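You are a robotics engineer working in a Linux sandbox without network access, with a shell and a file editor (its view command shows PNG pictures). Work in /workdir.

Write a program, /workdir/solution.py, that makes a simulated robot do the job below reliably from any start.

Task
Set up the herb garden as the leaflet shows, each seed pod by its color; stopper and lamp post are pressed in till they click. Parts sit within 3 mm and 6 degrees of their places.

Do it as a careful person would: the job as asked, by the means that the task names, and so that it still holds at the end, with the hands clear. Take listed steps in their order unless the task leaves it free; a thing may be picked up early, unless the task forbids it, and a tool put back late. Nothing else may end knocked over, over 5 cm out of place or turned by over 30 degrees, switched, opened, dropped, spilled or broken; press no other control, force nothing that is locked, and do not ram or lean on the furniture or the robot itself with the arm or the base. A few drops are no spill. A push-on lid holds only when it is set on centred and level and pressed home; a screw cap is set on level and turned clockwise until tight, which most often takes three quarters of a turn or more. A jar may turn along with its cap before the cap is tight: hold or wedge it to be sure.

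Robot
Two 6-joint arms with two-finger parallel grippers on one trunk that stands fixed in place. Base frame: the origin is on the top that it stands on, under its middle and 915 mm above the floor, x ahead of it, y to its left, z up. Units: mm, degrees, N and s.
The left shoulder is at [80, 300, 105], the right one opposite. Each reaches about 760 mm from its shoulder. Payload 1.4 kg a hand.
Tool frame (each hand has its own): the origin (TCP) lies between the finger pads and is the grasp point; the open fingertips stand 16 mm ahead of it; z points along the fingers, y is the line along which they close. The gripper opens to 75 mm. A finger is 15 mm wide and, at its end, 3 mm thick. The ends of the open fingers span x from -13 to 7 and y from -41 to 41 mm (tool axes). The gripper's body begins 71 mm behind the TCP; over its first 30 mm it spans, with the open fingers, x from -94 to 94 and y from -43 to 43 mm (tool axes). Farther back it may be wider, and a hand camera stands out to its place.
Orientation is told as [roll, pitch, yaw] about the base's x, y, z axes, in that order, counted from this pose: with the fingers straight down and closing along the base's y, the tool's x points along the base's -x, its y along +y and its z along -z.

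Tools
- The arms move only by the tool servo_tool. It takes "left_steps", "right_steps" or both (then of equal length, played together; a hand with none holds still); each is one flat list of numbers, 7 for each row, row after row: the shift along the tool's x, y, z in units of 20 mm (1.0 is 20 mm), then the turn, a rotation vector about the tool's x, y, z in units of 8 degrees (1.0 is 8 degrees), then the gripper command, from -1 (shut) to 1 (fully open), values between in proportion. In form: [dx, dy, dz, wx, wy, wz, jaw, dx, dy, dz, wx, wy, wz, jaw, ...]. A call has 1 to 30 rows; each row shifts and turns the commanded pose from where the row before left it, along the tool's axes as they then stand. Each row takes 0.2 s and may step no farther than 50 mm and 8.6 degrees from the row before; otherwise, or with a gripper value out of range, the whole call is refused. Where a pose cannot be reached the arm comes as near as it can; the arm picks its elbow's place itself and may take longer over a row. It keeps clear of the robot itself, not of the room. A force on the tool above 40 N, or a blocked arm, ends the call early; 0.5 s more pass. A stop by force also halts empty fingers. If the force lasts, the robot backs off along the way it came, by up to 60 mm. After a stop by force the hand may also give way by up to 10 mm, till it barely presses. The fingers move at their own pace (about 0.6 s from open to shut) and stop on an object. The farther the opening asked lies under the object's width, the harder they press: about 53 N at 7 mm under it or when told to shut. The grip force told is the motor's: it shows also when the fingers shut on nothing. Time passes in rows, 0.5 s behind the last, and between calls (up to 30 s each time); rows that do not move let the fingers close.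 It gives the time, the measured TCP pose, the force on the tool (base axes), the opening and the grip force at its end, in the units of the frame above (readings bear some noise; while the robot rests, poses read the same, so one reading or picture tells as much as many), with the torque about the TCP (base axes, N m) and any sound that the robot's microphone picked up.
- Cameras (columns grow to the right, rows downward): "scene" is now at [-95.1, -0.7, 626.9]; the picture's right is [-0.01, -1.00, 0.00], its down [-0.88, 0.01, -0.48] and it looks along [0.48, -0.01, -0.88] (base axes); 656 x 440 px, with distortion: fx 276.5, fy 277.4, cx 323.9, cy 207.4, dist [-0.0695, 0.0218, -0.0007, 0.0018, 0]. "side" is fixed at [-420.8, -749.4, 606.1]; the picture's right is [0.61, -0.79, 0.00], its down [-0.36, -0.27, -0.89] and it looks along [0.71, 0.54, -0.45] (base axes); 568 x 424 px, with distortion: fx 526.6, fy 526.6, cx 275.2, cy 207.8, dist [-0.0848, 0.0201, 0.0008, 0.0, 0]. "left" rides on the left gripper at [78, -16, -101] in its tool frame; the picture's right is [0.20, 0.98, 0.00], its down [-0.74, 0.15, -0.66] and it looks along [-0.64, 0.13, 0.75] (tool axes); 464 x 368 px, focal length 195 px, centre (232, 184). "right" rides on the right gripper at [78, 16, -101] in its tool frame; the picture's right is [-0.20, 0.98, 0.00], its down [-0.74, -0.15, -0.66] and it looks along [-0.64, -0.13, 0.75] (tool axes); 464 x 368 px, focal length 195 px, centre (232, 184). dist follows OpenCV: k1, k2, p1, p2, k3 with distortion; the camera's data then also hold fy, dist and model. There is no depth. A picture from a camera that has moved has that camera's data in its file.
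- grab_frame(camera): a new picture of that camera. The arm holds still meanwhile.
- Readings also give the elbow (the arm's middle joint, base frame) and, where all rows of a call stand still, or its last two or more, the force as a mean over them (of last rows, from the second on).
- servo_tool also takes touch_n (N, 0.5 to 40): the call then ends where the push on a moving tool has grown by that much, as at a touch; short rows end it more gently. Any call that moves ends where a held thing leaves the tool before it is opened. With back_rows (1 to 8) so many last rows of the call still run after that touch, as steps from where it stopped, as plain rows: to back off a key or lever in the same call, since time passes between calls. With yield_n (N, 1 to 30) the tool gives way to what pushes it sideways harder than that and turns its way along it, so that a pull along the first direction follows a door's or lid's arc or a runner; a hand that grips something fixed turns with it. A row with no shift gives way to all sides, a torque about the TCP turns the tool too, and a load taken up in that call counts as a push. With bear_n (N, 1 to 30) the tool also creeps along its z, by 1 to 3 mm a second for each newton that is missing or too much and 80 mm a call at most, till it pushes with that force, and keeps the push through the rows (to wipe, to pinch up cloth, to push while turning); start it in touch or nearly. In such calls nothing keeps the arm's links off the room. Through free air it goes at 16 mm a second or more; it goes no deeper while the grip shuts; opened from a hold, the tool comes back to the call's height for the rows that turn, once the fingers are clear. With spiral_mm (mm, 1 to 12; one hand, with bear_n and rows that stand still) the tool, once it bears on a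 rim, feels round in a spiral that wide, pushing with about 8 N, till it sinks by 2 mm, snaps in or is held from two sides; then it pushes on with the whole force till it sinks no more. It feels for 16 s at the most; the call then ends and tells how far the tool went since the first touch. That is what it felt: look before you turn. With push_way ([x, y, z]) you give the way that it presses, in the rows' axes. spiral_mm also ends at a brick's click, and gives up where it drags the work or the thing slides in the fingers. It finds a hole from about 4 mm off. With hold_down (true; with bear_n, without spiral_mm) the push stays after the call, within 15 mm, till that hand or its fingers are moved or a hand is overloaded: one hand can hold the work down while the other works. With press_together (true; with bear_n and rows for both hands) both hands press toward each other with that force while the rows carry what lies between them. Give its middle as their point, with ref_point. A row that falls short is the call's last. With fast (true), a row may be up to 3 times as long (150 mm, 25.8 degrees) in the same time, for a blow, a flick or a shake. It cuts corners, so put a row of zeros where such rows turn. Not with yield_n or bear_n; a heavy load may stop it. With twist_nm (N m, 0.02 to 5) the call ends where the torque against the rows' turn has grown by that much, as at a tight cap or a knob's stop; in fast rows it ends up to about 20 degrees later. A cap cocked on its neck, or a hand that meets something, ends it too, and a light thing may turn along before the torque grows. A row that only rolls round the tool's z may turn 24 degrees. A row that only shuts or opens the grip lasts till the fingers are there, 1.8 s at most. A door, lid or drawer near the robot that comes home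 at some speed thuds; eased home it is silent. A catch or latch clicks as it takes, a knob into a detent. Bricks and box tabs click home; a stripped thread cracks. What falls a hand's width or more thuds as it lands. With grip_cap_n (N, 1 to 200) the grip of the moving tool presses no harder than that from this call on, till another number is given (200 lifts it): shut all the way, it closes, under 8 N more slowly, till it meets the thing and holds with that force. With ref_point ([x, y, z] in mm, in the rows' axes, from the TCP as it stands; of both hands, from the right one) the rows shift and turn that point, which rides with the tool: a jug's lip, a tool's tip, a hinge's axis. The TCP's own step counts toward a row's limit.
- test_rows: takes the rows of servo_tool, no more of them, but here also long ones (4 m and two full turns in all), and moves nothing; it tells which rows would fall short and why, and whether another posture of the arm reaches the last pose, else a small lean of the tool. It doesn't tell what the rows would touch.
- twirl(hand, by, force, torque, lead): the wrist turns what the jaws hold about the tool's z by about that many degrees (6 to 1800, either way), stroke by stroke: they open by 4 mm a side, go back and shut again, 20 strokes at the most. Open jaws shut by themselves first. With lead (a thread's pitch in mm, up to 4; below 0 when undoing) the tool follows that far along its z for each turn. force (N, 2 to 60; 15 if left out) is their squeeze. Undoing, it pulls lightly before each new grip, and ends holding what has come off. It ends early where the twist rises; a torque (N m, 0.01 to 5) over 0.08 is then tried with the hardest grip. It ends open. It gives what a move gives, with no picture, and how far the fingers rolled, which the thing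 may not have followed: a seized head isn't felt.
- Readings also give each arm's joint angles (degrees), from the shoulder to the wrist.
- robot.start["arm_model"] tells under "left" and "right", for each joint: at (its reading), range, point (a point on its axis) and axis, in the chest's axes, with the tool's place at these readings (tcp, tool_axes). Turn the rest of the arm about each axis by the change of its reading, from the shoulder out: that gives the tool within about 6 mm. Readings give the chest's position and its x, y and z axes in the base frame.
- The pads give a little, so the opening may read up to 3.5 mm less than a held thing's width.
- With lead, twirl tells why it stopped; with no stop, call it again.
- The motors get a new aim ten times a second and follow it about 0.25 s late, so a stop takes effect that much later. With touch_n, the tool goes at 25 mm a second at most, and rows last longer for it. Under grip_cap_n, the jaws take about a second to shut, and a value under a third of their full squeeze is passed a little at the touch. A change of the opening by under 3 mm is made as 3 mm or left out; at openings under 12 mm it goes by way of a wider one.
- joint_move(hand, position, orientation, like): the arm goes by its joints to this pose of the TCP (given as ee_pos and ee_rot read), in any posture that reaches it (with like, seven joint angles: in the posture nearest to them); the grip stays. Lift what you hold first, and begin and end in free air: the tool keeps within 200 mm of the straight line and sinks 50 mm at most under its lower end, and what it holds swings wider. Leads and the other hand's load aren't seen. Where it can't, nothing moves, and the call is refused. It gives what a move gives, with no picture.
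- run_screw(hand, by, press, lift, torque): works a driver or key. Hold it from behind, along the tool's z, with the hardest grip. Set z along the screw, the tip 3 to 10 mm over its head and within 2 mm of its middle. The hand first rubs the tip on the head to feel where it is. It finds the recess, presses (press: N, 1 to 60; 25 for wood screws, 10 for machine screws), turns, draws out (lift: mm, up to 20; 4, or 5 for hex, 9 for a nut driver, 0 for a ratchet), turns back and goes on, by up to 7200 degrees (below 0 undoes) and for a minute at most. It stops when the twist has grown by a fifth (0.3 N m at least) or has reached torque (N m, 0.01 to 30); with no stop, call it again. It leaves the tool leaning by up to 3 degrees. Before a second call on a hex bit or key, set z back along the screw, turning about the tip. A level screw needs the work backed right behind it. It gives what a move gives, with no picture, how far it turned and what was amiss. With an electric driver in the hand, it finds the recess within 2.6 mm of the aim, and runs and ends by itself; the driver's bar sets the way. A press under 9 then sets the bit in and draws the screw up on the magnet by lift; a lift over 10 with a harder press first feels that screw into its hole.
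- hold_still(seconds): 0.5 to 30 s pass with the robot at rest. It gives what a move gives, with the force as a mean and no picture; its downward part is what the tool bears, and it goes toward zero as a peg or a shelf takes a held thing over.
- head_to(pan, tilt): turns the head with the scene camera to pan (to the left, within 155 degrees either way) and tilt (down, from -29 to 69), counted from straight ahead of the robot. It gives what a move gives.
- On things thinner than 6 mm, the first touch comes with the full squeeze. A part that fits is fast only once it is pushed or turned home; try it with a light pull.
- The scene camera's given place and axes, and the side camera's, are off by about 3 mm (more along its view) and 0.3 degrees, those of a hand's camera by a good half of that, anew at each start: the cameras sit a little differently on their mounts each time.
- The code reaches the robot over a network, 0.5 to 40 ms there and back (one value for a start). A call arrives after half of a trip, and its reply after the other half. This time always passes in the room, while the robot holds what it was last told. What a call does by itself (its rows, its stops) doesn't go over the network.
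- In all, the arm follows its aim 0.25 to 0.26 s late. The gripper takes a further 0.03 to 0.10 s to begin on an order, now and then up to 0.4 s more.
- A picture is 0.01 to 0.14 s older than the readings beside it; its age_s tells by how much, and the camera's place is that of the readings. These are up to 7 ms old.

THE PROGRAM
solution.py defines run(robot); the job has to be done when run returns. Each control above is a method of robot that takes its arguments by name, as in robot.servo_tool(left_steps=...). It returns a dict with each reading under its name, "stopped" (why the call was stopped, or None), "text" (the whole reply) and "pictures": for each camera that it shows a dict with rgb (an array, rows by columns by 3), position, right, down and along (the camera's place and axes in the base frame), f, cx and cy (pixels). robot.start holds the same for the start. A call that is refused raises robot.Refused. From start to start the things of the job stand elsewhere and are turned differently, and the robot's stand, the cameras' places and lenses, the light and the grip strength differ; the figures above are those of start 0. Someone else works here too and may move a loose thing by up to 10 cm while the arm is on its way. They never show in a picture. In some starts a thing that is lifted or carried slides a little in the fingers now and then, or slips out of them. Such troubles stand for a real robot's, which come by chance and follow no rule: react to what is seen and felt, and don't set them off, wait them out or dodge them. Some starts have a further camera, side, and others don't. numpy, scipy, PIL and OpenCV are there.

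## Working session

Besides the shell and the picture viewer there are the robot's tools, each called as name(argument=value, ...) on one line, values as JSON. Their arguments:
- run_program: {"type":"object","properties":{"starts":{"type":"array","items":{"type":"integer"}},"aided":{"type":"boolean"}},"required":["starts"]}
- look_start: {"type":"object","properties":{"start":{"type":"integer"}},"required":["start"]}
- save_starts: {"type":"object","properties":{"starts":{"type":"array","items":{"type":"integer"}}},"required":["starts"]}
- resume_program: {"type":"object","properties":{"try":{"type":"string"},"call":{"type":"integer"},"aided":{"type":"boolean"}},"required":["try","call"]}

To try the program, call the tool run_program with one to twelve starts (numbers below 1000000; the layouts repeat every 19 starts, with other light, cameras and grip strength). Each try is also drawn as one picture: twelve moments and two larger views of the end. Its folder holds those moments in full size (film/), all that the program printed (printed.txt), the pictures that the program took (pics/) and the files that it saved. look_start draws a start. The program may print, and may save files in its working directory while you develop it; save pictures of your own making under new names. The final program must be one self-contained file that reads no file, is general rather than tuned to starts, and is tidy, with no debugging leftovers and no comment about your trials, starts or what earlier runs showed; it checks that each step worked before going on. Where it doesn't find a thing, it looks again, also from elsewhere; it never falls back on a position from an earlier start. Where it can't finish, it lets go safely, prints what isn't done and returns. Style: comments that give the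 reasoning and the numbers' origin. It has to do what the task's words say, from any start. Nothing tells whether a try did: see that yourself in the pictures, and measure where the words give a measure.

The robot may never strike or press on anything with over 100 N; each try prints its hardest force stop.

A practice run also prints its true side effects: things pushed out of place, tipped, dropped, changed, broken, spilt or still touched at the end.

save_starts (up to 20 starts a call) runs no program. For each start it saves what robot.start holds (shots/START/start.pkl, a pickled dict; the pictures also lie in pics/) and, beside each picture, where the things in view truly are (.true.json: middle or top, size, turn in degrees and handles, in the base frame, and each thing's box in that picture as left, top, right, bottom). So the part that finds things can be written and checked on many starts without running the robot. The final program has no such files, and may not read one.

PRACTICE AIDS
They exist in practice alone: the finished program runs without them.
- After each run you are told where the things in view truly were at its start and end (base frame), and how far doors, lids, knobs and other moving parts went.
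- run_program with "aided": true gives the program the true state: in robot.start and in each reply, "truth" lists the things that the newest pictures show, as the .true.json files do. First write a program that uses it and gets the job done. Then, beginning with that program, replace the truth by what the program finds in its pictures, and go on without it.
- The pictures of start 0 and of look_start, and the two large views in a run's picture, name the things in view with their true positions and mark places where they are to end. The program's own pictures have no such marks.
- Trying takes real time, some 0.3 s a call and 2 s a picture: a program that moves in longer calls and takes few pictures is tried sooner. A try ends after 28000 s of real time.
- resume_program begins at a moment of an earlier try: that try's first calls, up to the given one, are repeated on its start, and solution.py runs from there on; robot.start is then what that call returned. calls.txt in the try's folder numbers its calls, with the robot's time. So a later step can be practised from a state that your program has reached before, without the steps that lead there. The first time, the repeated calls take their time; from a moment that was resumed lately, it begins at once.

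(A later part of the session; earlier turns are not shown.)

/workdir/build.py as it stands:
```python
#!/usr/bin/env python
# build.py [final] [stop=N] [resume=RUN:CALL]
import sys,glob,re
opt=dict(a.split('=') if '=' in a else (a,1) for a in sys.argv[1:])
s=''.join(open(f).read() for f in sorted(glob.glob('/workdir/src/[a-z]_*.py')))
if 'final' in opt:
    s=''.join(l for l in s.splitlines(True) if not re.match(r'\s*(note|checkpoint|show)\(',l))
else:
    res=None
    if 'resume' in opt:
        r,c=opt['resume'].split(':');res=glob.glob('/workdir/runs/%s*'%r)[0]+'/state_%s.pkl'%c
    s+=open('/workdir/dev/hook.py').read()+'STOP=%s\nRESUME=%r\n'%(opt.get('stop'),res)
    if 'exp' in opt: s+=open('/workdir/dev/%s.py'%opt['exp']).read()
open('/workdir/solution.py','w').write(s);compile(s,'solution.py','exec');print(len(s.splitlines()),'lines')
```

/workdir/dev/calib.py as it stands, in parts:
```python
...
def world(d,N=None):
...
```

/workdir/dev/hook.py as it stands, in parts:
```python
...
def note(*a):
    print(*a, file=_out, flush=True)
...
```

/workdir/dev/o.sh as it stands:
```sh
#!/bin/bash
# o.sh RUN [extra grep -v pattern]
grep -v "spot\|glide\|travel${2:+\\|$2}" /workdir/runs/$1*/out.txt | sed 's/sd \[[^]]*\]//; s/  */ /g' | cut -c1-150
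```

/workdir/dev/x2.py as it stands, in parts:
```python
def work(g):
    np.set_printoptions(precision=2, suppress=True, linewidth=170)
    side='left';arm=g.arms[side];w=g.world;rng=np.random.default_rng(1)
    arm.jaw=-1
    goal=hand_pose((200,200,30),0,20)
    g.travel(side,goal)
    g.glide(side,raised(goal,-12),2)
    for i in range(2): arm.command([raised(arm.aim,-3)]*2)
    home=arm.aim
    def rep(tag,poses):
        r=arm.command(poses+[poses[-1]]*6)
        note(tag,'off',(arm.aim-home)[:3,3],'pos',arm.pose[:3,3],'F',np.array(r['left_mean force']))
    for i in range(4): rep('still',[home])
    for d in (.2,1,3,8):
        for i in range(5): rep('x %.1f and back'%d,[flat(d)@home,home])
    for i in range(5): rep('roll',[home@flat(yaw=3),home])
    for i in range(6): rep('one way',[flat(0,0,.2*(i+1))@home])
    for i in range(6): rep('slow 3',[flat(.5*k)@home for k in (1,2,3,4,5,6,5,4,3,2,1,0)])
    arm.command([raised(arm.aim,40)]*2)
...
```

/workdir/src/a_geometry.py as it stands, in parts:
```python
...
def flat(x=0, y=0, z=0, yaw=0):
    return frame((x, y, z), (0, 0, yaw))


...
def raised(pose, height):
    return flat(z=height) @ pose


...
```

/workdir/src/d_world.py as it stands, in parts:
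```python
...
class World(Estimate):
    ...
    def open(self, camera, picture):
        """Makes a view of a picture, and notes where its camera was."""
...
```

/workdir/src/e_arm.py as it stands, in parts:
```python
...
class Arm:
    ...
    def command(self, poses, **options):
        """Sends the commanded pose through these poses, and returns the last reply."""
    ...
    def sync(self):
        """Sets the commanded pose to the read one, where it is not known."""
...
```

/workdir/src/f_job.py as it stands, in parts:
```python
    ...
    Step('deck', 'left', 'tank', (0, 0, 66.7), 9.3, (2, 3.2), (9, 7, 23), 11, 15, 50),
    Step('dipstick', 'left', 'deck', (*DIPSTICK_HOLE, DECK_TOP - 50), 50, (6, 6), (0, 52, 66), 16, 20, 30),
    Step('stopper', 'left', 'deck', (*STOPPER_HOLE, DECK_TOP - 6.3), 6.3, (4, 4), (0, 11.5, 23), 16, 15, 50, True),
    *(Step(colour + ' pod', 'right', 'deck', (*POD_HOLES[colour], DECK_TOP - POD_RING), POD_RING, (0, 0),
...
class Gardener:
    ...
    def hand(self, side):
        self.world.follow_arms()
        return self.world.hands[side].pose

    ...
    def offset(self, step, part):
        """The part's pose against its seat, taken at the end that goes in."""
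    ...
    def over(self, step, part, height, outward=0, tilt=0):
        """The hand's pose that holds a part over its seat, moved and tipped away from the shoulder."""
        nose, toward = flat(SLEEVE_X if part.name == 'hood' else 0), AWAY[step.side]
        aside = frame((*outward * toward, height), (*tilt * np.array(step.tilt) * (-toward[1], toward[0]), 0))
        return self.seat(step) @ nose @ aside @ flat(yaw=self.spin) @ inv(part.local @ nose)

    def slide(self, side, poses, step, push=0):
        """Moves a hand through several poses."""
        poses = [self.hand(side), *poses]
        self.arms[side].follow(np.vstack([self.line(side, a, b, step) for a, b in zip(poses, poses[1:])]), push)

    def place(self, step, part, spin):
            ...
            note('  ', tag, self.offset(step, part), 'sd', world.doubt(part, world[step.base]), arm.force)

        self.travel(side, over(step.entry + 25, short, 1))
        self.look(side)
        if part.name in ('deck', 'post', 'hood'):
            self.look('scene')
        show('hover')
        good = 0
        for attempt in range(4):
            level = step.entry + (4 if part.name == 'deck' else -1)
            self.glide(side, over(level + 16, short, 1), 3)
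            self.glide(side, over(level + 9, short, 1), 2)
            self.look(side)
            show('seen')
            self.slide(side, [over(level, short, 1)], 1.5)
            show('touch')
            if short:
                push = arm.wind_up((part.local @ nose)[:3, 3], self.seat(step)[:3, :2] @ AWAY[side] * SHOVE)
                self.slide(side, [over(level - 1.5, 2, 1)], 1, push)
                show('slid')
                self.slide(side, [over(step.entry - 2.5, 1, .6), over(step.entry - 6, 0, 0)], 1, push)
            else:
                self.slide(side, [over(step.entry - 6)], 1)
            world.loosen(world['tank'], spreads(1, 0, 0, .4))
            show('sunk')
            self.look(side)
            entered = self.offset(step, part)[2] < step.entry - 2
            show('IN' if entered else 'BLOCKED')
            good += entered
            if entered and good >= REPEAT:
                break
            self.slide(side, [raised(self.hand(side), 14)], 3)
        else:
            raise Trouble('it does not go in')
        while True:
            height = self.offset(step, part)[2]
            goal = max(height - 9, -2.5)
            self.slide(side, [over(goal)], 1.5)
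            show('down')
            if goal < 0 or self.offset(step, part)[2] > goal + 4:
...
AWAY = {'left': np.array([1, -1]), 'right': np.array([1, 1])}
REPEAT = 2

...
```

```bash
cd /workdir && dev/o.sh 017 'look.*post'
```

```text
## call 63 t 0
== deck tank
 plan cost 1.1 lean 15 turn 0 spin 0
 width 11.5
 in hand [ 0.4 -0.8 0.5 0. -0.2 0.2] [1.7 1.4 1.5 0.2 0.2 0.2]
 look 76 left deck 0.65
 hover [-3.6 6.3 38.6 2. 2.7 0.6] [-3.6 4.6 -4.4]
 look 80 left dipstick 0.30 deck 0.56
 seen [-2.5 3.1 21.7 1.7 3.3 -0.1] [ 0. -0.2 0.9]
 touch [-3. 4.3 12.8 2.1 3.4 0.1] [1. 0.3 2.1]
 slid [ 1.3 -0.8 11.6 1.9 3.2 0. ] [-5.9 6.7 -3.4]
 sunk [ 1.3 -1.1 3.6 0.2 0. -0.1] [ 4. -2.7 0.7]
 look 84 left deck 0.85
 IN [ 0.3 -0.2 1.8 0.7 -0.2 -0.1] [ 4. -2.7 0.7]
 look 88 left dipstick 0.35 deck 0.57
 seen [-1.1 3.4 22.8 2.1 3.2 -0.1] [ 1.9 -1.1 0.5]
 touch [-4.1 3.5 12.4 2.2 3.5 0.1] [ 3.9 -3.1 0.2]
 slid [ 1.2 -0.1 12.2 2.3 3.2 -0.3] [-6.2 6.4 -3.8]
 sunk [ 1.6 0.3 1.5 0.3 0.1 -0.2] [ 4. -2.1 0.8]
 look 92 left deck 0.83
 IN [ 0.4 -0.5 1.5 0.5 -0.2 -0.1] [ 4. -2.1 0.8]
 down [-0.3 0.7 -0.3 -0. -0.1 0. ] [ 3.4 -4.2 1.8]
 look 94 left deck 0.83
 seen [ 0.1 -0.2 0. -0.1 -0.2 0.1] [ 3.4 -4.2 1.8]
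 look 98 left dipstick 0.02
 released [ 0. -0.3 -0.2 -0.1 -0.1 0.1] [-0.2 -0.1 -2.9]
## call 98 t 84
== dipstick deck
 plan cost 0.2 lean 20 turn 0 spin -45
 width 15.8
 in hand [ 1.5 -1.2 0.9 -0.5 -0.1 -0.2] [1.8 1.4 1.5 0.3 0.4 0.3]
 look 110 left dome 0.25 dome 0.35 dome 0.22 dome -0.03 dipstick 0.26
 hover [ 2. -1.1 82. 0.2 3.9 -0. ] [-5.8 7.5 -5.2]
 look 113 left dome 0.21 dome 0.31 dome 0.19 dome -0.04 dipstick 0.28
 seen [-1.6 -1. 60.2 -0.1 7.5 0. ] [-6.6 6.5 -4.6]
 touch [-5.2 0. 51. -0. 8.2 0. ] [ 5.5 -5.8 4.9]
 slid [17.3 -1.1 51. -0.3 5.7 0. ] [-4.1 4.5 -1.9]
 sunk [21.6 -1.8 51.9 -0.4 -4. -0. ] [ 5.4 -4.8 4.2]
 look 117 left dome 0.25 dome 0.29 dome 0.18 dome -0.07 dipstick 0.33
 BLOCKED [20.3 -1.7 50.7 -0.4 -3.7 -0. ] [ 5.4 -4.8 4.2]
 look 121 left dome 0.24 dome 0.35 dome 0.22 dome -0.02 dipstick 0.28
 seen [-2.6 -0. 60. 0. 7.9 -0. ] [-1.6 2.2 -0.5]
 touch [-4.7 -0.3 50.8 -0.1 8.3 0. ] [ 5.4 -5.7 4.3]
 slid [15.6 -1.2 50.5 -0.3 5.9 0. ] [-6.5 7. -4.2]
 sunk [21.5 -1.6 51.3 -0.3 -4.1 -0. ] [ 5.6 -5. 4. ]
 look 125 left dome 0.22 dome 0.28 dome 0.22 dome -0.09 dipstick 0.34
 BLOCKED [21. -1.2 50.5 -0.2 -3.8 -0. ] [ 5.6 -5. 4. ]
 look 129 left dome 0.24 dome 0.32 dome 0.24 dome -0.02 dipstick 0.30
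 seen [-3.7 -1.2 56.7 -0.1 8.4 0. ] [-0.3 0.4 1.3]
 touch [-5.3 -1.3 50.7 -0.1 8.4 0. ] [ 5.6 -7. 5.3]
 slid [20.8 -3.1 51.5 -0.4 5.2 0. ] [-0.9 0.5 0.2]
 sunk [22.2 -0.9 50.8 -0.2 -4.1 -0. ] [ 5.8 -5.1 3.8]
 look 134 left dome 0.20 dome 0.30 dome 0.18 dome -0.08 dipstick 0.33
 BLOCKED [21.7 0.3 50.1 0. -3.7 0. ] [ 5.8 -5.1 3.8]
 look 138 left dome 0.22 dome 0.34 dome 0.20 dome 0.00 dipstick 0.31
 seen [-5.9 -1. 55.2 0.2 9.1 -0. ] [-3.6 3.2 -1.1]
 touch [-7. -0.8 50.7 0.2 9. -0. ] [ 6. -6.9 5.3]
 slid [18.2 -2.1 51.7 -0.3 5.5 0. ] [-2.9 2. -1. ]
 sunk [20.8 -1.1 50.8 0.1 -3.9 0. ] [ 5.8 -5.2 3.4]
 look 142 left dome 0.20 dome 0.28 dome 0.17 dome -0.07 dipstick 0.30
 BLOCKED [20.4 -1.1 49.9 0.1 -3.6 0. ] [ 5.8 -5.2 3.4]
Traceback (most recent call last):
 File "solution.py", line 1359, in run
 BASE = int(RESUME.split('_')[-1][:-4]); g = _Un(open(RESUME, 'rb')).load(); g.work()
 ~~~~~~^^
 File "solution.py", line 1286, in work
 self.place(step, part, spin)
 ~~~~~~~~~~^^^^^^^^^^^^^^^^^^
 File "solution.py", line 1238, in place
 raise Trouble('it does not go in')
<run_path>.Trouble: it does not go in
```

```bash
cd /workdir && python - <<'E'
s=open('src/f_job.py').read()
s=s.replace("50, (6, 6), (0, 52, 66), 16, 20, 30","50, (0, 0), (0, 52, 66), 16, 3, 30").replace("6.3, (4, 4), (0, 11.5, 23), 16, 15,","6.3, (0, 0), (0, 11.5, 23), 16, 3,")
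s=s.replace("""                self.slide(side, [over(step.entry - 6)], 1)
""","""                if 'pod' in part.name: self.slide(side, [over(step.entry - 6)], 1)
                else:
                    t = self.robot.hold_still(seconds=.5)['t']
                    reply = arm.command([arm.aim] * 3, bear_n=5, spiral_mm=3, push_way=(-arm.aim[2, :3]).tolist())
                    note('spiral took', reply['t'] - t)
                    if not reply['stopped']: arm.sync()
""")
s=s.replace("""            self.slide(side, [over(level, short, 1)], 1.5)
""","""            self.slide(side, [flat(*world.random.normal(size=2) * 1.2) @ over(level, short, 1)], 1.5)
""")
s=s.replace("REPEAT = 2","REPEAT = 4").replace("range(4):\n            level","range(6):\n            level")
s=s.replace("self.slide(side, [raised(self.hand(side), 14)], 3)","self.slide(side, [raised(self.hand(side), step.entry + 8 - self.offset(step, part)[2])], 3)")
open('src/f_job.py','w').write(s)
E
python build.py stop=4 resume=017:98
```

```text
1370 lines
```

resume_program(try="017_start0", call=98, aided=true)

```text
start 0: the program ran to its end; ended at 367 s after 62 calls; force stops 0; side effects: garden stopper is still touched; picture: runs/018_start0/film.png
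truly, at the start (base frame, mm): herb garden tank middle [320.0, 60.0, 38.0], turned -88.0 degrees; water pump middle [352.0, 261.0, 32.0], turned -96.0 degrees; pod deck middle [248.0, 371.0, 21.0], turned -96.0 degrees; basil seed pod middle [262.0, -426.0, 33.0], turned -87.0 degrees; clear dome middle [319.0, -303.0, 23.0], turned -87.0 degrees; chili seed pod middle [268.0, -546.0, 33.0], turned -87.0 degrees; clear dome middle [322.0, -363.0, 23.0], turned -87.0 degrees; dill seed pod middle [256.0, -307.0, 33.0], turned -87.0 degrees; clear dome middle [325.0, -423.0, 23.0], turned -87.0 degrees; thyme seed pod middle [259.0, -366.0, 33.0], turned -87.0 degrees; clear dome middle [328.0, -483.0, 23.0], turned -87.0 degrees; mint seed pod middle [265.0, -486.0, 33.0], turned -87.0 degrees; clear dome middle [331.0, -543.0, 23.0], turned -87.0 degrees; orange dipstick middle [366.0, 400.0, 42.0], turned -96.0 degrees; grow lamp hood middle [432.0, -418.0, 26.0], turned -87.0 degrees; teal filler stopper middle [359.0, 335.0, 21.0], turned -96.0 degrees
truly, at the end (base frame, mm): herb garden tank middle [321.0, 60.0, 38.0], turned -88.0 degrees; water pump middle [339.0, 61.0, 31.0], turned -89.0 degrees; pod deck middle [309.0, 59.0, 78.0], turned -88.0 degrees; basil seed pod middle [262.0, -426.0, 33.0], turned -87.0 degrees; clear dome middle [319.0, -303.0, 23.0], turned -87.0 degrees; chili seed pod middle [268.0, -546.0, 33.0], turned -87.0 degrees; clear dome middle [322.0, -363.0, 23.0], turned -87.0 degrees; dill seed pod middle [256.0, -307.0, 33.0], turned -87.0 degrees; clear dome middle [325.0, -423.0, 23.0], turned -87.0 degrees; thyme seed pod middle [259.0, -366.0, 33.0], turned -87.0 degrees; clear dome middle [328.0, -483.0, 23.0], turned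 -87.0 degrees; mint seed pod middle [265.0, -486.0, 33.0], turned -87.0 degrees; clear dome middle [331.0, -543.0, 23.0], turned -87.0 degrees; orange dipstick middle [357.0, -28.0, 54.0], turned -147.0 degrees; grow lamp hood middle [432.0, -418.0, 26.0], turned -87.0 degrees; teal filler stopper middle [359.0, 336.0, 21.0], turned -96.0 degrees
y", line 1364, in run
    BASE = int(RESUME.split('_')[-1][:-4]); g = _Un(open(RESUME, 'rb')).load(); g.work()
                                                                                ~~~~~~^^
  File "solution.py", line 1290, in work
    spin = self.pick(step, part)
  File "solution.py", line 1171, in pick
    raise Trouble('the fingers missed it')
<run_path>.Trouble: the fingers missed it

calls 62 real 247 cpu 7
```

```bash
cd /workdir && dev/o.sh 018 'look.*post'
```

```text
## call 98 t 0
== dipstick deck
 plan cost 3.0 lean 18 turn 15 spin -60
 width 15.8
 in hand [ 0.2 -0.1 -0.3 0.6 -0. -0.1] [1.7 1.5 1.5 0.3 0.4 0.3]
 look 111 left dome 0.25 green 0.28 dome 0.36 dome 0.25 dome 0.01 dipstick 0.28
 hover [ 0.7 -0.9 84.1 0.5 -0.6 0. ] [-4.9 6.4 -4.7]
 look 114 left dome 0.22 dome 0.30 dome 0.20 dome -0.02 dipstick 0.25
 seen [-1.8 0.1 54.2 0.1 0.5 -0. ] [ 5.4 -6.3 3.5]
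 touch [-0.6 -0.8 47.1 0. 0.5 -0. ] [ 5.8 -6.2 3.3]
 text: the left tool went since the first touch: [0.2, -0.1, 0.1]
spiral took 21.0
 sunk [ 6. -1. 0.5 0.7 -5.7 0. ] [-1.1 0.7 0.6]
 look 119 left deck 0.35 dome 0.12 dome 0.19 dome 0.11 dome -0.16 dipstick 0.28
 IN [ 6.1 1. 0.5 0.8 -6.2 0. ] [-1.1 0.7 0.6]
 look 123 left dome 0.22 dome 0.32 dome 0.19 dome 0.03 dipstick 0.20
 seen [-1.2 -0.3 57.4 0.1 0.6 -0. ] [ 5.1 -5.6 3.2]
 touch [-0.8 -0.4 44.3 -0. 0.6 0. ] [ 5.2 -6.1 3.2]
 text: the left tool went since the first touch: [0.2, 0.2, -0.1]
spiral took 20.700000000000045
 sunk [ 3.7 0.2 -0.1 0.7 -3.8 0. ] [-0.2 0.1 0.4]
 look 128 left deck 0.32 dome 0.14 dome 0.18 dome 0.08 dome -0.13 dipstick 0.26
 IN [ 3.8 0.4 0.3 0.7 -3.8 0. ] [-0.2 0.1 0.4]
 look 132 left dome 0.22 dome 0.32 dome 0.23 dome 0.01 dipstick 0.25
 seen [-0.1 -0.7 54.6 0.1 0.7 -0. ] [ 5.2 -6.1 3.1]
 touch [ 0.2 0.7 46.5 -0.1 0.5 0. ] [ 5. -6.6 3.2]
 text: the left tool went since the first touch: [-0.1, -0.1, -0.1]
spiral took 20.69999999999999
 sunk [ 3.7 -0.2 0.1 -0.7 -3.2 -0. ] [-0.6 0.2 0.6]
 look 137 left deck 0.36 dome 0.15 dome 0.20 dome 0.13 dome -0.15 dipstick 0.30
 IN [ 3.7 -0. -0.1 -0.8 -3.3 -0. ] [-0.6 0.2 0.6]
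 look 141 left dome 0.22 dome 0.32 dome 0.17 dome 0.03 dipstick 0.21
 seen [-0.5 0.8 55.9 0.2 0.6 -0. ] [ 5.7 -5.3 3.2]
 touch [-0.3 0.1 47.3 -0. 0.2 0. ] [ 5.2 -6.7 3.2]
 text: the left tool went since the first touch: [0.0, 0.1, -0.1]
spiral took 20.80000000000001
 sunk [ 6.5 0.1 0.8 1. -7. 0.1] [-0.6 -0.2 0.7]
 look 146 left deck 0.36 dome 0.07 dome 0.16 dome 0.06 dome -0.15 dipstick 0.27
 IN [ 6.8 0.7 0.5 1. -7.1 0.1] [-0.6 -0.2 0.7]
 down [ 1.5 0.3 -0.7 -0. -0.6 -0. ] [-4.3 5.8 -2.2]
 look 148 left deck 0.35 dome 0.14 dome 0.23 dome 0.09 dome -0.14 dipstick 0.30
 seen [ 1.8 0.5 -0.3 -0.1 -0.6 -0. ] [-4.3 5.8 -2.2]
 look 152 left deck 0.43 dome 0.20 dome 0.27 dome 0.18 dome -0.13
 released [ 1.2 0.4 0.7 0.3 -1. 0. ] [-4.7 6. -3.2]
## call 152 t 234
== stopper deck
 plan cost 0.2 lean 3 turn 0 spin -45
 width 23.0
 in hand [ 0.3 -0.6 -0.5 -0.2 0.2 -0. ] [1.8 2.5 1.8 0.5 0.5 0.4]
Traceback (most recent call last):
 File "solution.py", line 1364, in run
 BASE = int(RESUME.split('_')[-1][:-4]); g = _Un(open(RESUME, 'rb')).load(); g.work()
 ~~~~~~^^
 File "solution.py", line 1290, in work
 spin = self.pick(step, part)
 File "solution.py", line 1171, in pick
 raise Trouble('the fingers missed it')
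<run_path>.Trouble: the fingers missed it
```

```bash
cd /workdir && ls && wc -l src/* dev/*
```

```text
build.py
dev
pics
runs
sheet.py
shots
solution.py
src
start0
v
   103 src/a_geometry.py
   168 src/b_shapes.py
   144 src/c_view.py
   361 src/d_world.py
   171 src/e_arm.py
   355 src/f_job.py
    11 dev/c1.py
     9 dev/c2.py
    10 dev/c3.py
    16 dev/c4.py
    74 dev/calib.py
     8 dev/crop.py
   326 dev/err0.pkl
    35 dev/ex1.py
    23 dev/ex2.py
    33 dev/ex3.py
     6 dev/fit_board.pkl
     6 dev/fit_mat.pkl
    13 dev/fit_tank.pkl
    22 dev/geo.py
    24 dev/gv.py
    66 dev/hook.py
    21 dev/k1.py
    13 dev/k2.py
    14 dev/k3.py
    24 dev/kin.py
    41 dev/lib0.py
     3 dev/o.sh
    17 dev/rl.py
    32 dev/survey.py
     4 dev/t1.py
    13 dev/t2.py
    40 dev/t3.py
    32 dev/t4.py
    31 dev/tw.py
   141 dev/vis0.py
    40 dev/x1.py
    21 dev/x2.py
    25 dev/x3.py
  2496 total
```

```bash
cd /workdir && cat src/a_geometry.py src/b_shapes.py
```

```text
"""Sets up the herb garden: pump, deck, dipstick, stopper, pods, domes, post, hood.

The arms' readings are millimetres and degrees off, and the fits are about a
millimetre, so the cameras do the measuring. Every thing is a few simple blocks
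whose outlines are fitted to the edges in the pictures. One Kalman filter keeps
the poses of all things, hands and cameras, so that a held part is known relative
to its seat. Each part is then looked at, gripped, lined up over its seat, lowered
by feel, let go and looked at again.

Units are mm, degrees and N. Poses are 4 x 4 matrices. A thing's own frame has its
origin in the middle of its foot, x toward its back, y to its left and z up.
"""
import functools
import itertools
from typing import NamedTuple

import cv2
import numpy as np
from scipy.spatial import ConvexHull
from scipy.spatial.transform import Rotation

UP = np.array([0., 0., 1.])
HAND_DOWN = np.diag([-1., 1., -1., 1.])  # the tool's axes at roll = pitch = yaw = 0
inv = np.linalg.inv


# ------------------------------------------------------------------ geometry

def length(v):
    return np.linalg.norm(v, axis=-1)


def unit(v):
    return v / np.maximum(length(v), 1e-9)[..., None]


def frame(place=(0, 0, 0), turn=(0, 0, 0)):
    """The pose at a place, turned by a rotation vector."""
    pose = np.eye(4)
    pose[:3, :3] = cv2.Rodrigues(np.radians(np.array(turn, float)))[0]
    pose[:3, 3] = place
    return pose


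def flat(x=0, y=0, z=0, yaw=0):
    return frame((x, y, z), (0, 0, yaw))


def from_axes(place, axes):
    """The pose with these three axes, which may be rounded."""
    u, _, vt = np.linalg.svd(np.transpose(axes))
    pose = frame(place)
    pose[:3, :3] = u @ vt
    return pose


def six(pose):
    """Place and rotation vector of a pose, or of each of a stack of poses."""
    turn = Rotation.from_matrix(pose[..., :3, :3]).as_rotvec(degrees=True)
    return np.concatenate([pose[..., :3, 3], turn], -1)


def nudge(step):
    """The inverse of six()."""
    return frame(step[:3], step[3:])


def at(pose, points):
    """Points of a frame, told in the frame that its pose is given in."""
    points = np.asarray(points, float)
    moved = points @ np.swapaxes(pose[..., :3, :3], -1, -2)
    return moved + (pose[..., None, :3, 3] if points.ndim > 1 else pose[..., :3, 3])


def skew(v):
    return np.array([[0, -v[2], v[1]], [v[2], 0, -v[0]], [-v[1], v[0], 0]])


def adjoint(pose):
    """Turns a small step of a frame into the same motion told in the outer frame."""
    turn = pose[:3, :3]
    return np.block([[turn, np.radians(skew(pose[:3, 3]) @ turn)], [0 * turn, turn]])


def yaw_of(pose):
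    return np.degrees(np.arctan2(pose[1, 0], pose[0, 0]))


def tilt_of(pose):
    return np.degrees(np.arccos(np.clip(pose[2, 2], -1, 1)))


def wrap(angle, period=360):
    return (angle + period / 2) % period - period / 2


def raised(pose, height):
    return flat(z=height) @ pose


def hand_pose(place, yaw, lean):
    """A hand that heads along yaw, its fingers leaning forward from straight down."""
    return flat(*place, yaw) @ frame(turn=(0, -lean, 0)) @ HAND_DOWN


# -------------------------------------------------------------------- shapes

class Block:
    """An upright block with rounded corners, or a hole of that shape.

    half: half its size along x and y. edges: which outlines show in pictures, of
    t(op), b(ottom) and s(ides); T is a top whose near edge shows as well. taper: how
    much narrower its foot is. tone: its colour. shade: 1 if it is always lighter than
    what lies beside it, -1 if darker.
    """

    def __init__(self, half, heights, middle=(0, 0), radius=0, bevel=0, taper=0, edges='tbs',
                 hole=False, solid=True, tone=None, shade=0):
        self.half, self.middle = np.array(half, float), np.array([*middle, 0.])
        self.bottom, self.top = heights
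        self.radius, self.bevel, self.taper, self.edges = radius, bevel, taper, edges
        self.hole, self.solid, self.tone, self.shade = hole, solid and not hole, tone, shade
        self.core = np.array([*self.half - radius, 0])
        self.slope = taper / (self.top - self.bottom)
        self.spacing = np.clip(self.half.sum() / 14, 2, 8)
        # Points and outward normals round the block: a side and a corner at a time.
        points, normals = [], []
        for quarter, corner in enumerate(self.core * [(1, 1, 0), (-1, 1, 0), (-1, -1, 0), (1, -1, 0)]):
            out, along = flat(yaw=90 * quarter)[:3, :2].T
            for share in self.shares(2 * abs(self.core @ along)):
                points.append(corner + radius * out - along * share * 2 * abs(self.core @ along))
                normals.append(out)
            for share in self.shares(radius * np.pi / 2):
                normals.append(flat(yaw=90 * (quarter + share))[:3, 0])
                points.append(corner + radius * normals[-1])
        self.rim, self.normals = np.array(points) + self.middle, np.array(normals)
        # Bounding planes (normal, offset), to tell what the block hides.
        around = np.array([flat(yaw=yaw)[:3, 0] for yaw in np.arange(0, 360, 22.5 if radius > 4 else 90)])
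        offsets = around @ self.middle + abs(around) @ self.core + radius - self.slope * self.top
        self.planes = np.vstack([np.c_[around - self.slope * UP, offsets],
                                 [*UP, self.top], [*-UP, -self.bottom]])

    def shares(self, span):
        count = int(span / self.spacing + .5)
        return (np.arange(count) + .5) / max(count, 1)

    def outline(self, eye):
        """Points of the edges that face an eye: place, direction, outward normal, shade."""
        found = [(np.zeros((0, 3)),) * 3 + (np.zeros(0),)]
        side = unit(self.normals - self.slope * UP) * (-1 if self.hole else 1)
        along = np.cross(UP, self.normals)
        for key, height, cap, inset in (('t', self.top, UP, 0), ('b', self.bottom, -UP, self.taper)):
            if key in self.edges.lower():
                points = self.rim - inset * self.normals + height * UP
                sight = unit(eye - points)
                cap_shows, side_shows = sight @ cap > 0, (sight * side).sum(1) > 0
                crease = cap_shows & side_shows
                out = unit(np.cross(along, sight))
                out *= np.sign((out * (cap + side)).sum(1))[:, None]
                # A bevel draws the outline in from the sharp corner.
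                points = points + self.bevel * (np.where(crease[:, None], unit(cap + side), out) - cap - side)
                keep = cap_shows | side_shows if key.upper() in self.edges else cap_shows != side_shows
                found.append((points[keep], along[keep], out[keep], np.where(crease, 0, self.shade)[keep]))
        shares = self.shares(self.top - self.bottom)[:, None] if 's' in self.edges else []
        for hand in (1, -1) if len(shares) else ():
            # The upright line at which the line of sight grazes the block.
            head = self.middle + self.top * UP
            out = unit(np.cross(UP, eye - head)) * hand
            for _ in range(3):
                corner = head + np.sign(out) * self.core
                sight = (eye - corner) * [1, 1, 0]
                cosine = (self.radius + self.slope * (eye - corner)[2]) / max(length(sight), 1e-6)
                out = unit(cosine * unit(sight) + hand * np.sqrt(max(0, 1 - cosine ** 2)) * np.cross(UP, unit(sight)))
            if abs(cosine) < 1:
                down = (self.bottom - self.top) * UP - self.taper * out
                found.append((corner + self.radius * out + shares * down, unit(down) + 0 * shares,
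                              out + 0 * shares, np.full(len(shares), self.shade)))
        return [np.concatenate(column) for column in zip(*found)]

    def holds(self, other):
        return self.bottom <= other.bottom and other.top <= self.top

    def distance(self, points):
        """How far points lie outside the block (below zero: inside)."""
        past = abs(points - self.middle) - self.core
        aside = length(np.maximum(past[..., :2], 0)) + np.minimum(past[..., :2].max(-1), 0) - self.radius
        above = np.maximum(points[..., 2] - self.top, self.bottom - points[..., 2])
        return np.hypot(np.maximum(aside, 0), np.maximum(above, 0)) + np.minimum(np.maximum(aside, above), 0)


def disc(radius, heights, middle=(0, 0), **look):
    return Block((radius, radius), heights, middle, radius, **look)


def behind(planes, eye, points, depth):
    """Which points an eye sees only through more than this depth of a convex body."""
    rays = points - eye
    rate = rays @ planes[:, :3].T
    cross = (planes[:, 3] - planes[:, :3] @ eye) / np.where(abs(rate) < 1e-9, 1e-9, rate)
    enter = np.where(rate < 0, cross, 0).max(1).clip(0)
    leave = np.where(rate >= 0, cross, 1).min(1).clip(max=1)
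    return (leave - enter) * length(rays) > depth


# The kit's sizes were measured by fitting these outlines to close-up pictures from
# many sides. The leaflet gives the order of the steps and each pod's hole.
TRAY_TOP = 9  # of the mat and the board that the parts are laid out on
TANK_FLOOR, TANK_TOP, CRADLE_X, SOCKET_X = 8, 76, 30, 82.3
DECK_TOP, POD_RING, POD_FLOOR, POD_TOP, POST_TOP = 5, 33.2, 40, 47, 201
SLEEVE_X = 104.8
POD_HOLES = {'green': (-30, 70), 'red': (-30, 0), 'yellow': (-30, -70),
             'purple': (26, 45), 'blue': (26, -45)}
STOPPER_HOLE, DIPSTICK_HOLE = (44, 88), (44, -88)
STANDS = {'dipstick': (78, 40), 'post': (78.2, 110.2)}  # sleeves on the mat that hold these upright

SHAPES = {
    'tank': [
        Block((69.5, 115), (0, TANK_TOP), radius=4, bevel=1, edges='ts', solid=False, tone='white'),
        Block((66.6, 112.1), (TANK_FLOOR, TANK_TOP), bevel=1, edges='t', hole=True),
        Block((19.8, 24), (TANK_FLOOR, 13.2), (CRADLE_X, 0), edges='tb', solid=False, shade=-1),
        Block((16.7, 20.9), (TANK_FLOOR, 13.2), (CRADLE_X, 0), edges='tb', hole=True),
        Block((11.8, 17.1), (0, 75.4), (SOCKET_X, 0), edges='ts', solid=False),
        Block((7, 12), (20, 75.4), (SOCKET_X, 0), edges='T', hole=True, shade=1),
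        *(Block((1.5, 115), (0, TANK_TOP), (x, 0), edges='') for x in (68, -68)),
        *(Block((69.5, 1.5), (0, TANK_TOP), (0, y), edges='') for y in (113.5, -113.5))],
    'mat': [
        Block((110, 140), (0, 8.3), radius=15, edges='t', solid=False, tone='mat'),
        disc(10.9, (TRAY_TOP, 27.2), STANDS['dipstick']),
        Block((12.5, 17.4), (TRAY_TOP, 33.5), STANDS['post'])],
    'board': [Block((135, 150), (0, 7.2), radius=15, edges='t', solid=False, tone='wood')],
    'pump': [
        Block((16.7, 19.7), (0, 33.6), radius=2.6, bevel=2.6, tone='black', shade=-1),
        disc(5, (33.6, 46), bevel=1.8, tone='blue')],
    'deck': [
        Block((65, 110), (0, DECK_TOP), edges='tb', tone='slate'),
        *(disc(15.3, (0, DECK_TOP), place, edges='tb', hole=True, tone='slate') for place in POD_HOLES.values()),
        disc(10.7, (0, DECK_TOP), STOPPER_HOLE, edges='tb', hole=True),
        disc(5.3, (0, DECK_TOP), DIPSTICK_HOLE, edges='tb', hole=True),
        Block((24.1, 4.4), (DECK_TOP, 23), (25.7, 0), radius=1.5, bevel=1.5, edges='ts')],
    'dipstick': [
        disc(8, (50, 66), bevel=1, tone='orange'),
        disc(4.3, (0, 50), edges='s', tone='white')],
    'stopper': [
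        disc(13, (6.3, 10), bevel=.3, edges='tb', tone='teal'),
        disc(7.9, (10, 23), bevel=1, edges='ts'),
        disc(8.9, (0, 6.3), bevel=1, edges='bs')],
    'post': [Block((7, 11.5), (0, POST_TOP), radius=1, bevel=1, tone='steel')],
    'hood': [
        Block((37.6, 100), (0, 11), (37.6, 0), radius=20, bevel=1.6, edges='tb', tone='white'),
        Block((40.5, 15), (11, 26.3), (52.2, 0), radius=1.5, bevel=1.5, edges='ts'),
        Block((12, 17.3), (0, 34), (SLEEVE_X, 0))],
    'dome': [
        disc(15, (0, 28.3), bevel=10, edges='t', solid=False, tone='glass'),
        disc(15, (0, 18), edges='bs', solid=False, tone='glass')],
    **{colour + ' pod': [
        disc(19.1, (POD_RING, 46.6), bevel=.3, tone=colour),
        disc(15.4, (POD_FLOOR, 44.8), edges='T', hole=True),
        disc(14.1, (0, POD_RING), bevel=.5, taper=2, edges='bs', tone='black', shade=-1)]
       for colour in POD_HOLES}}


def hand_hulls(opening, side):
    """Corners of the two fingers, the gripper's body and its camera, in the tool frame.

    The finger's wedge was measured in pictures of one hand taken by the other.
    """
    finger = np.array([(7, 0, 16), (-3, 0, 16), (7, 3, 16), (-3, 3, 16), (7, 0, -70), (7, 26, -62),
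                       (7, 26, -70), (-98, 0, -47), (-98, 0, -65), (-98, 26, -55)]) + (0, opening / 2, 0)
    body = np.array(list(itertools.product((-98, 7), (-48, 48), (-62, -170))))
    camera = np.array(list(itertools.product((7, 100), (-25, 25), (-88, -125))))
    return [finger, finger * (1, -1, 1), body, camera + (0, -16 if side == 'left' else 16, 0)]
```

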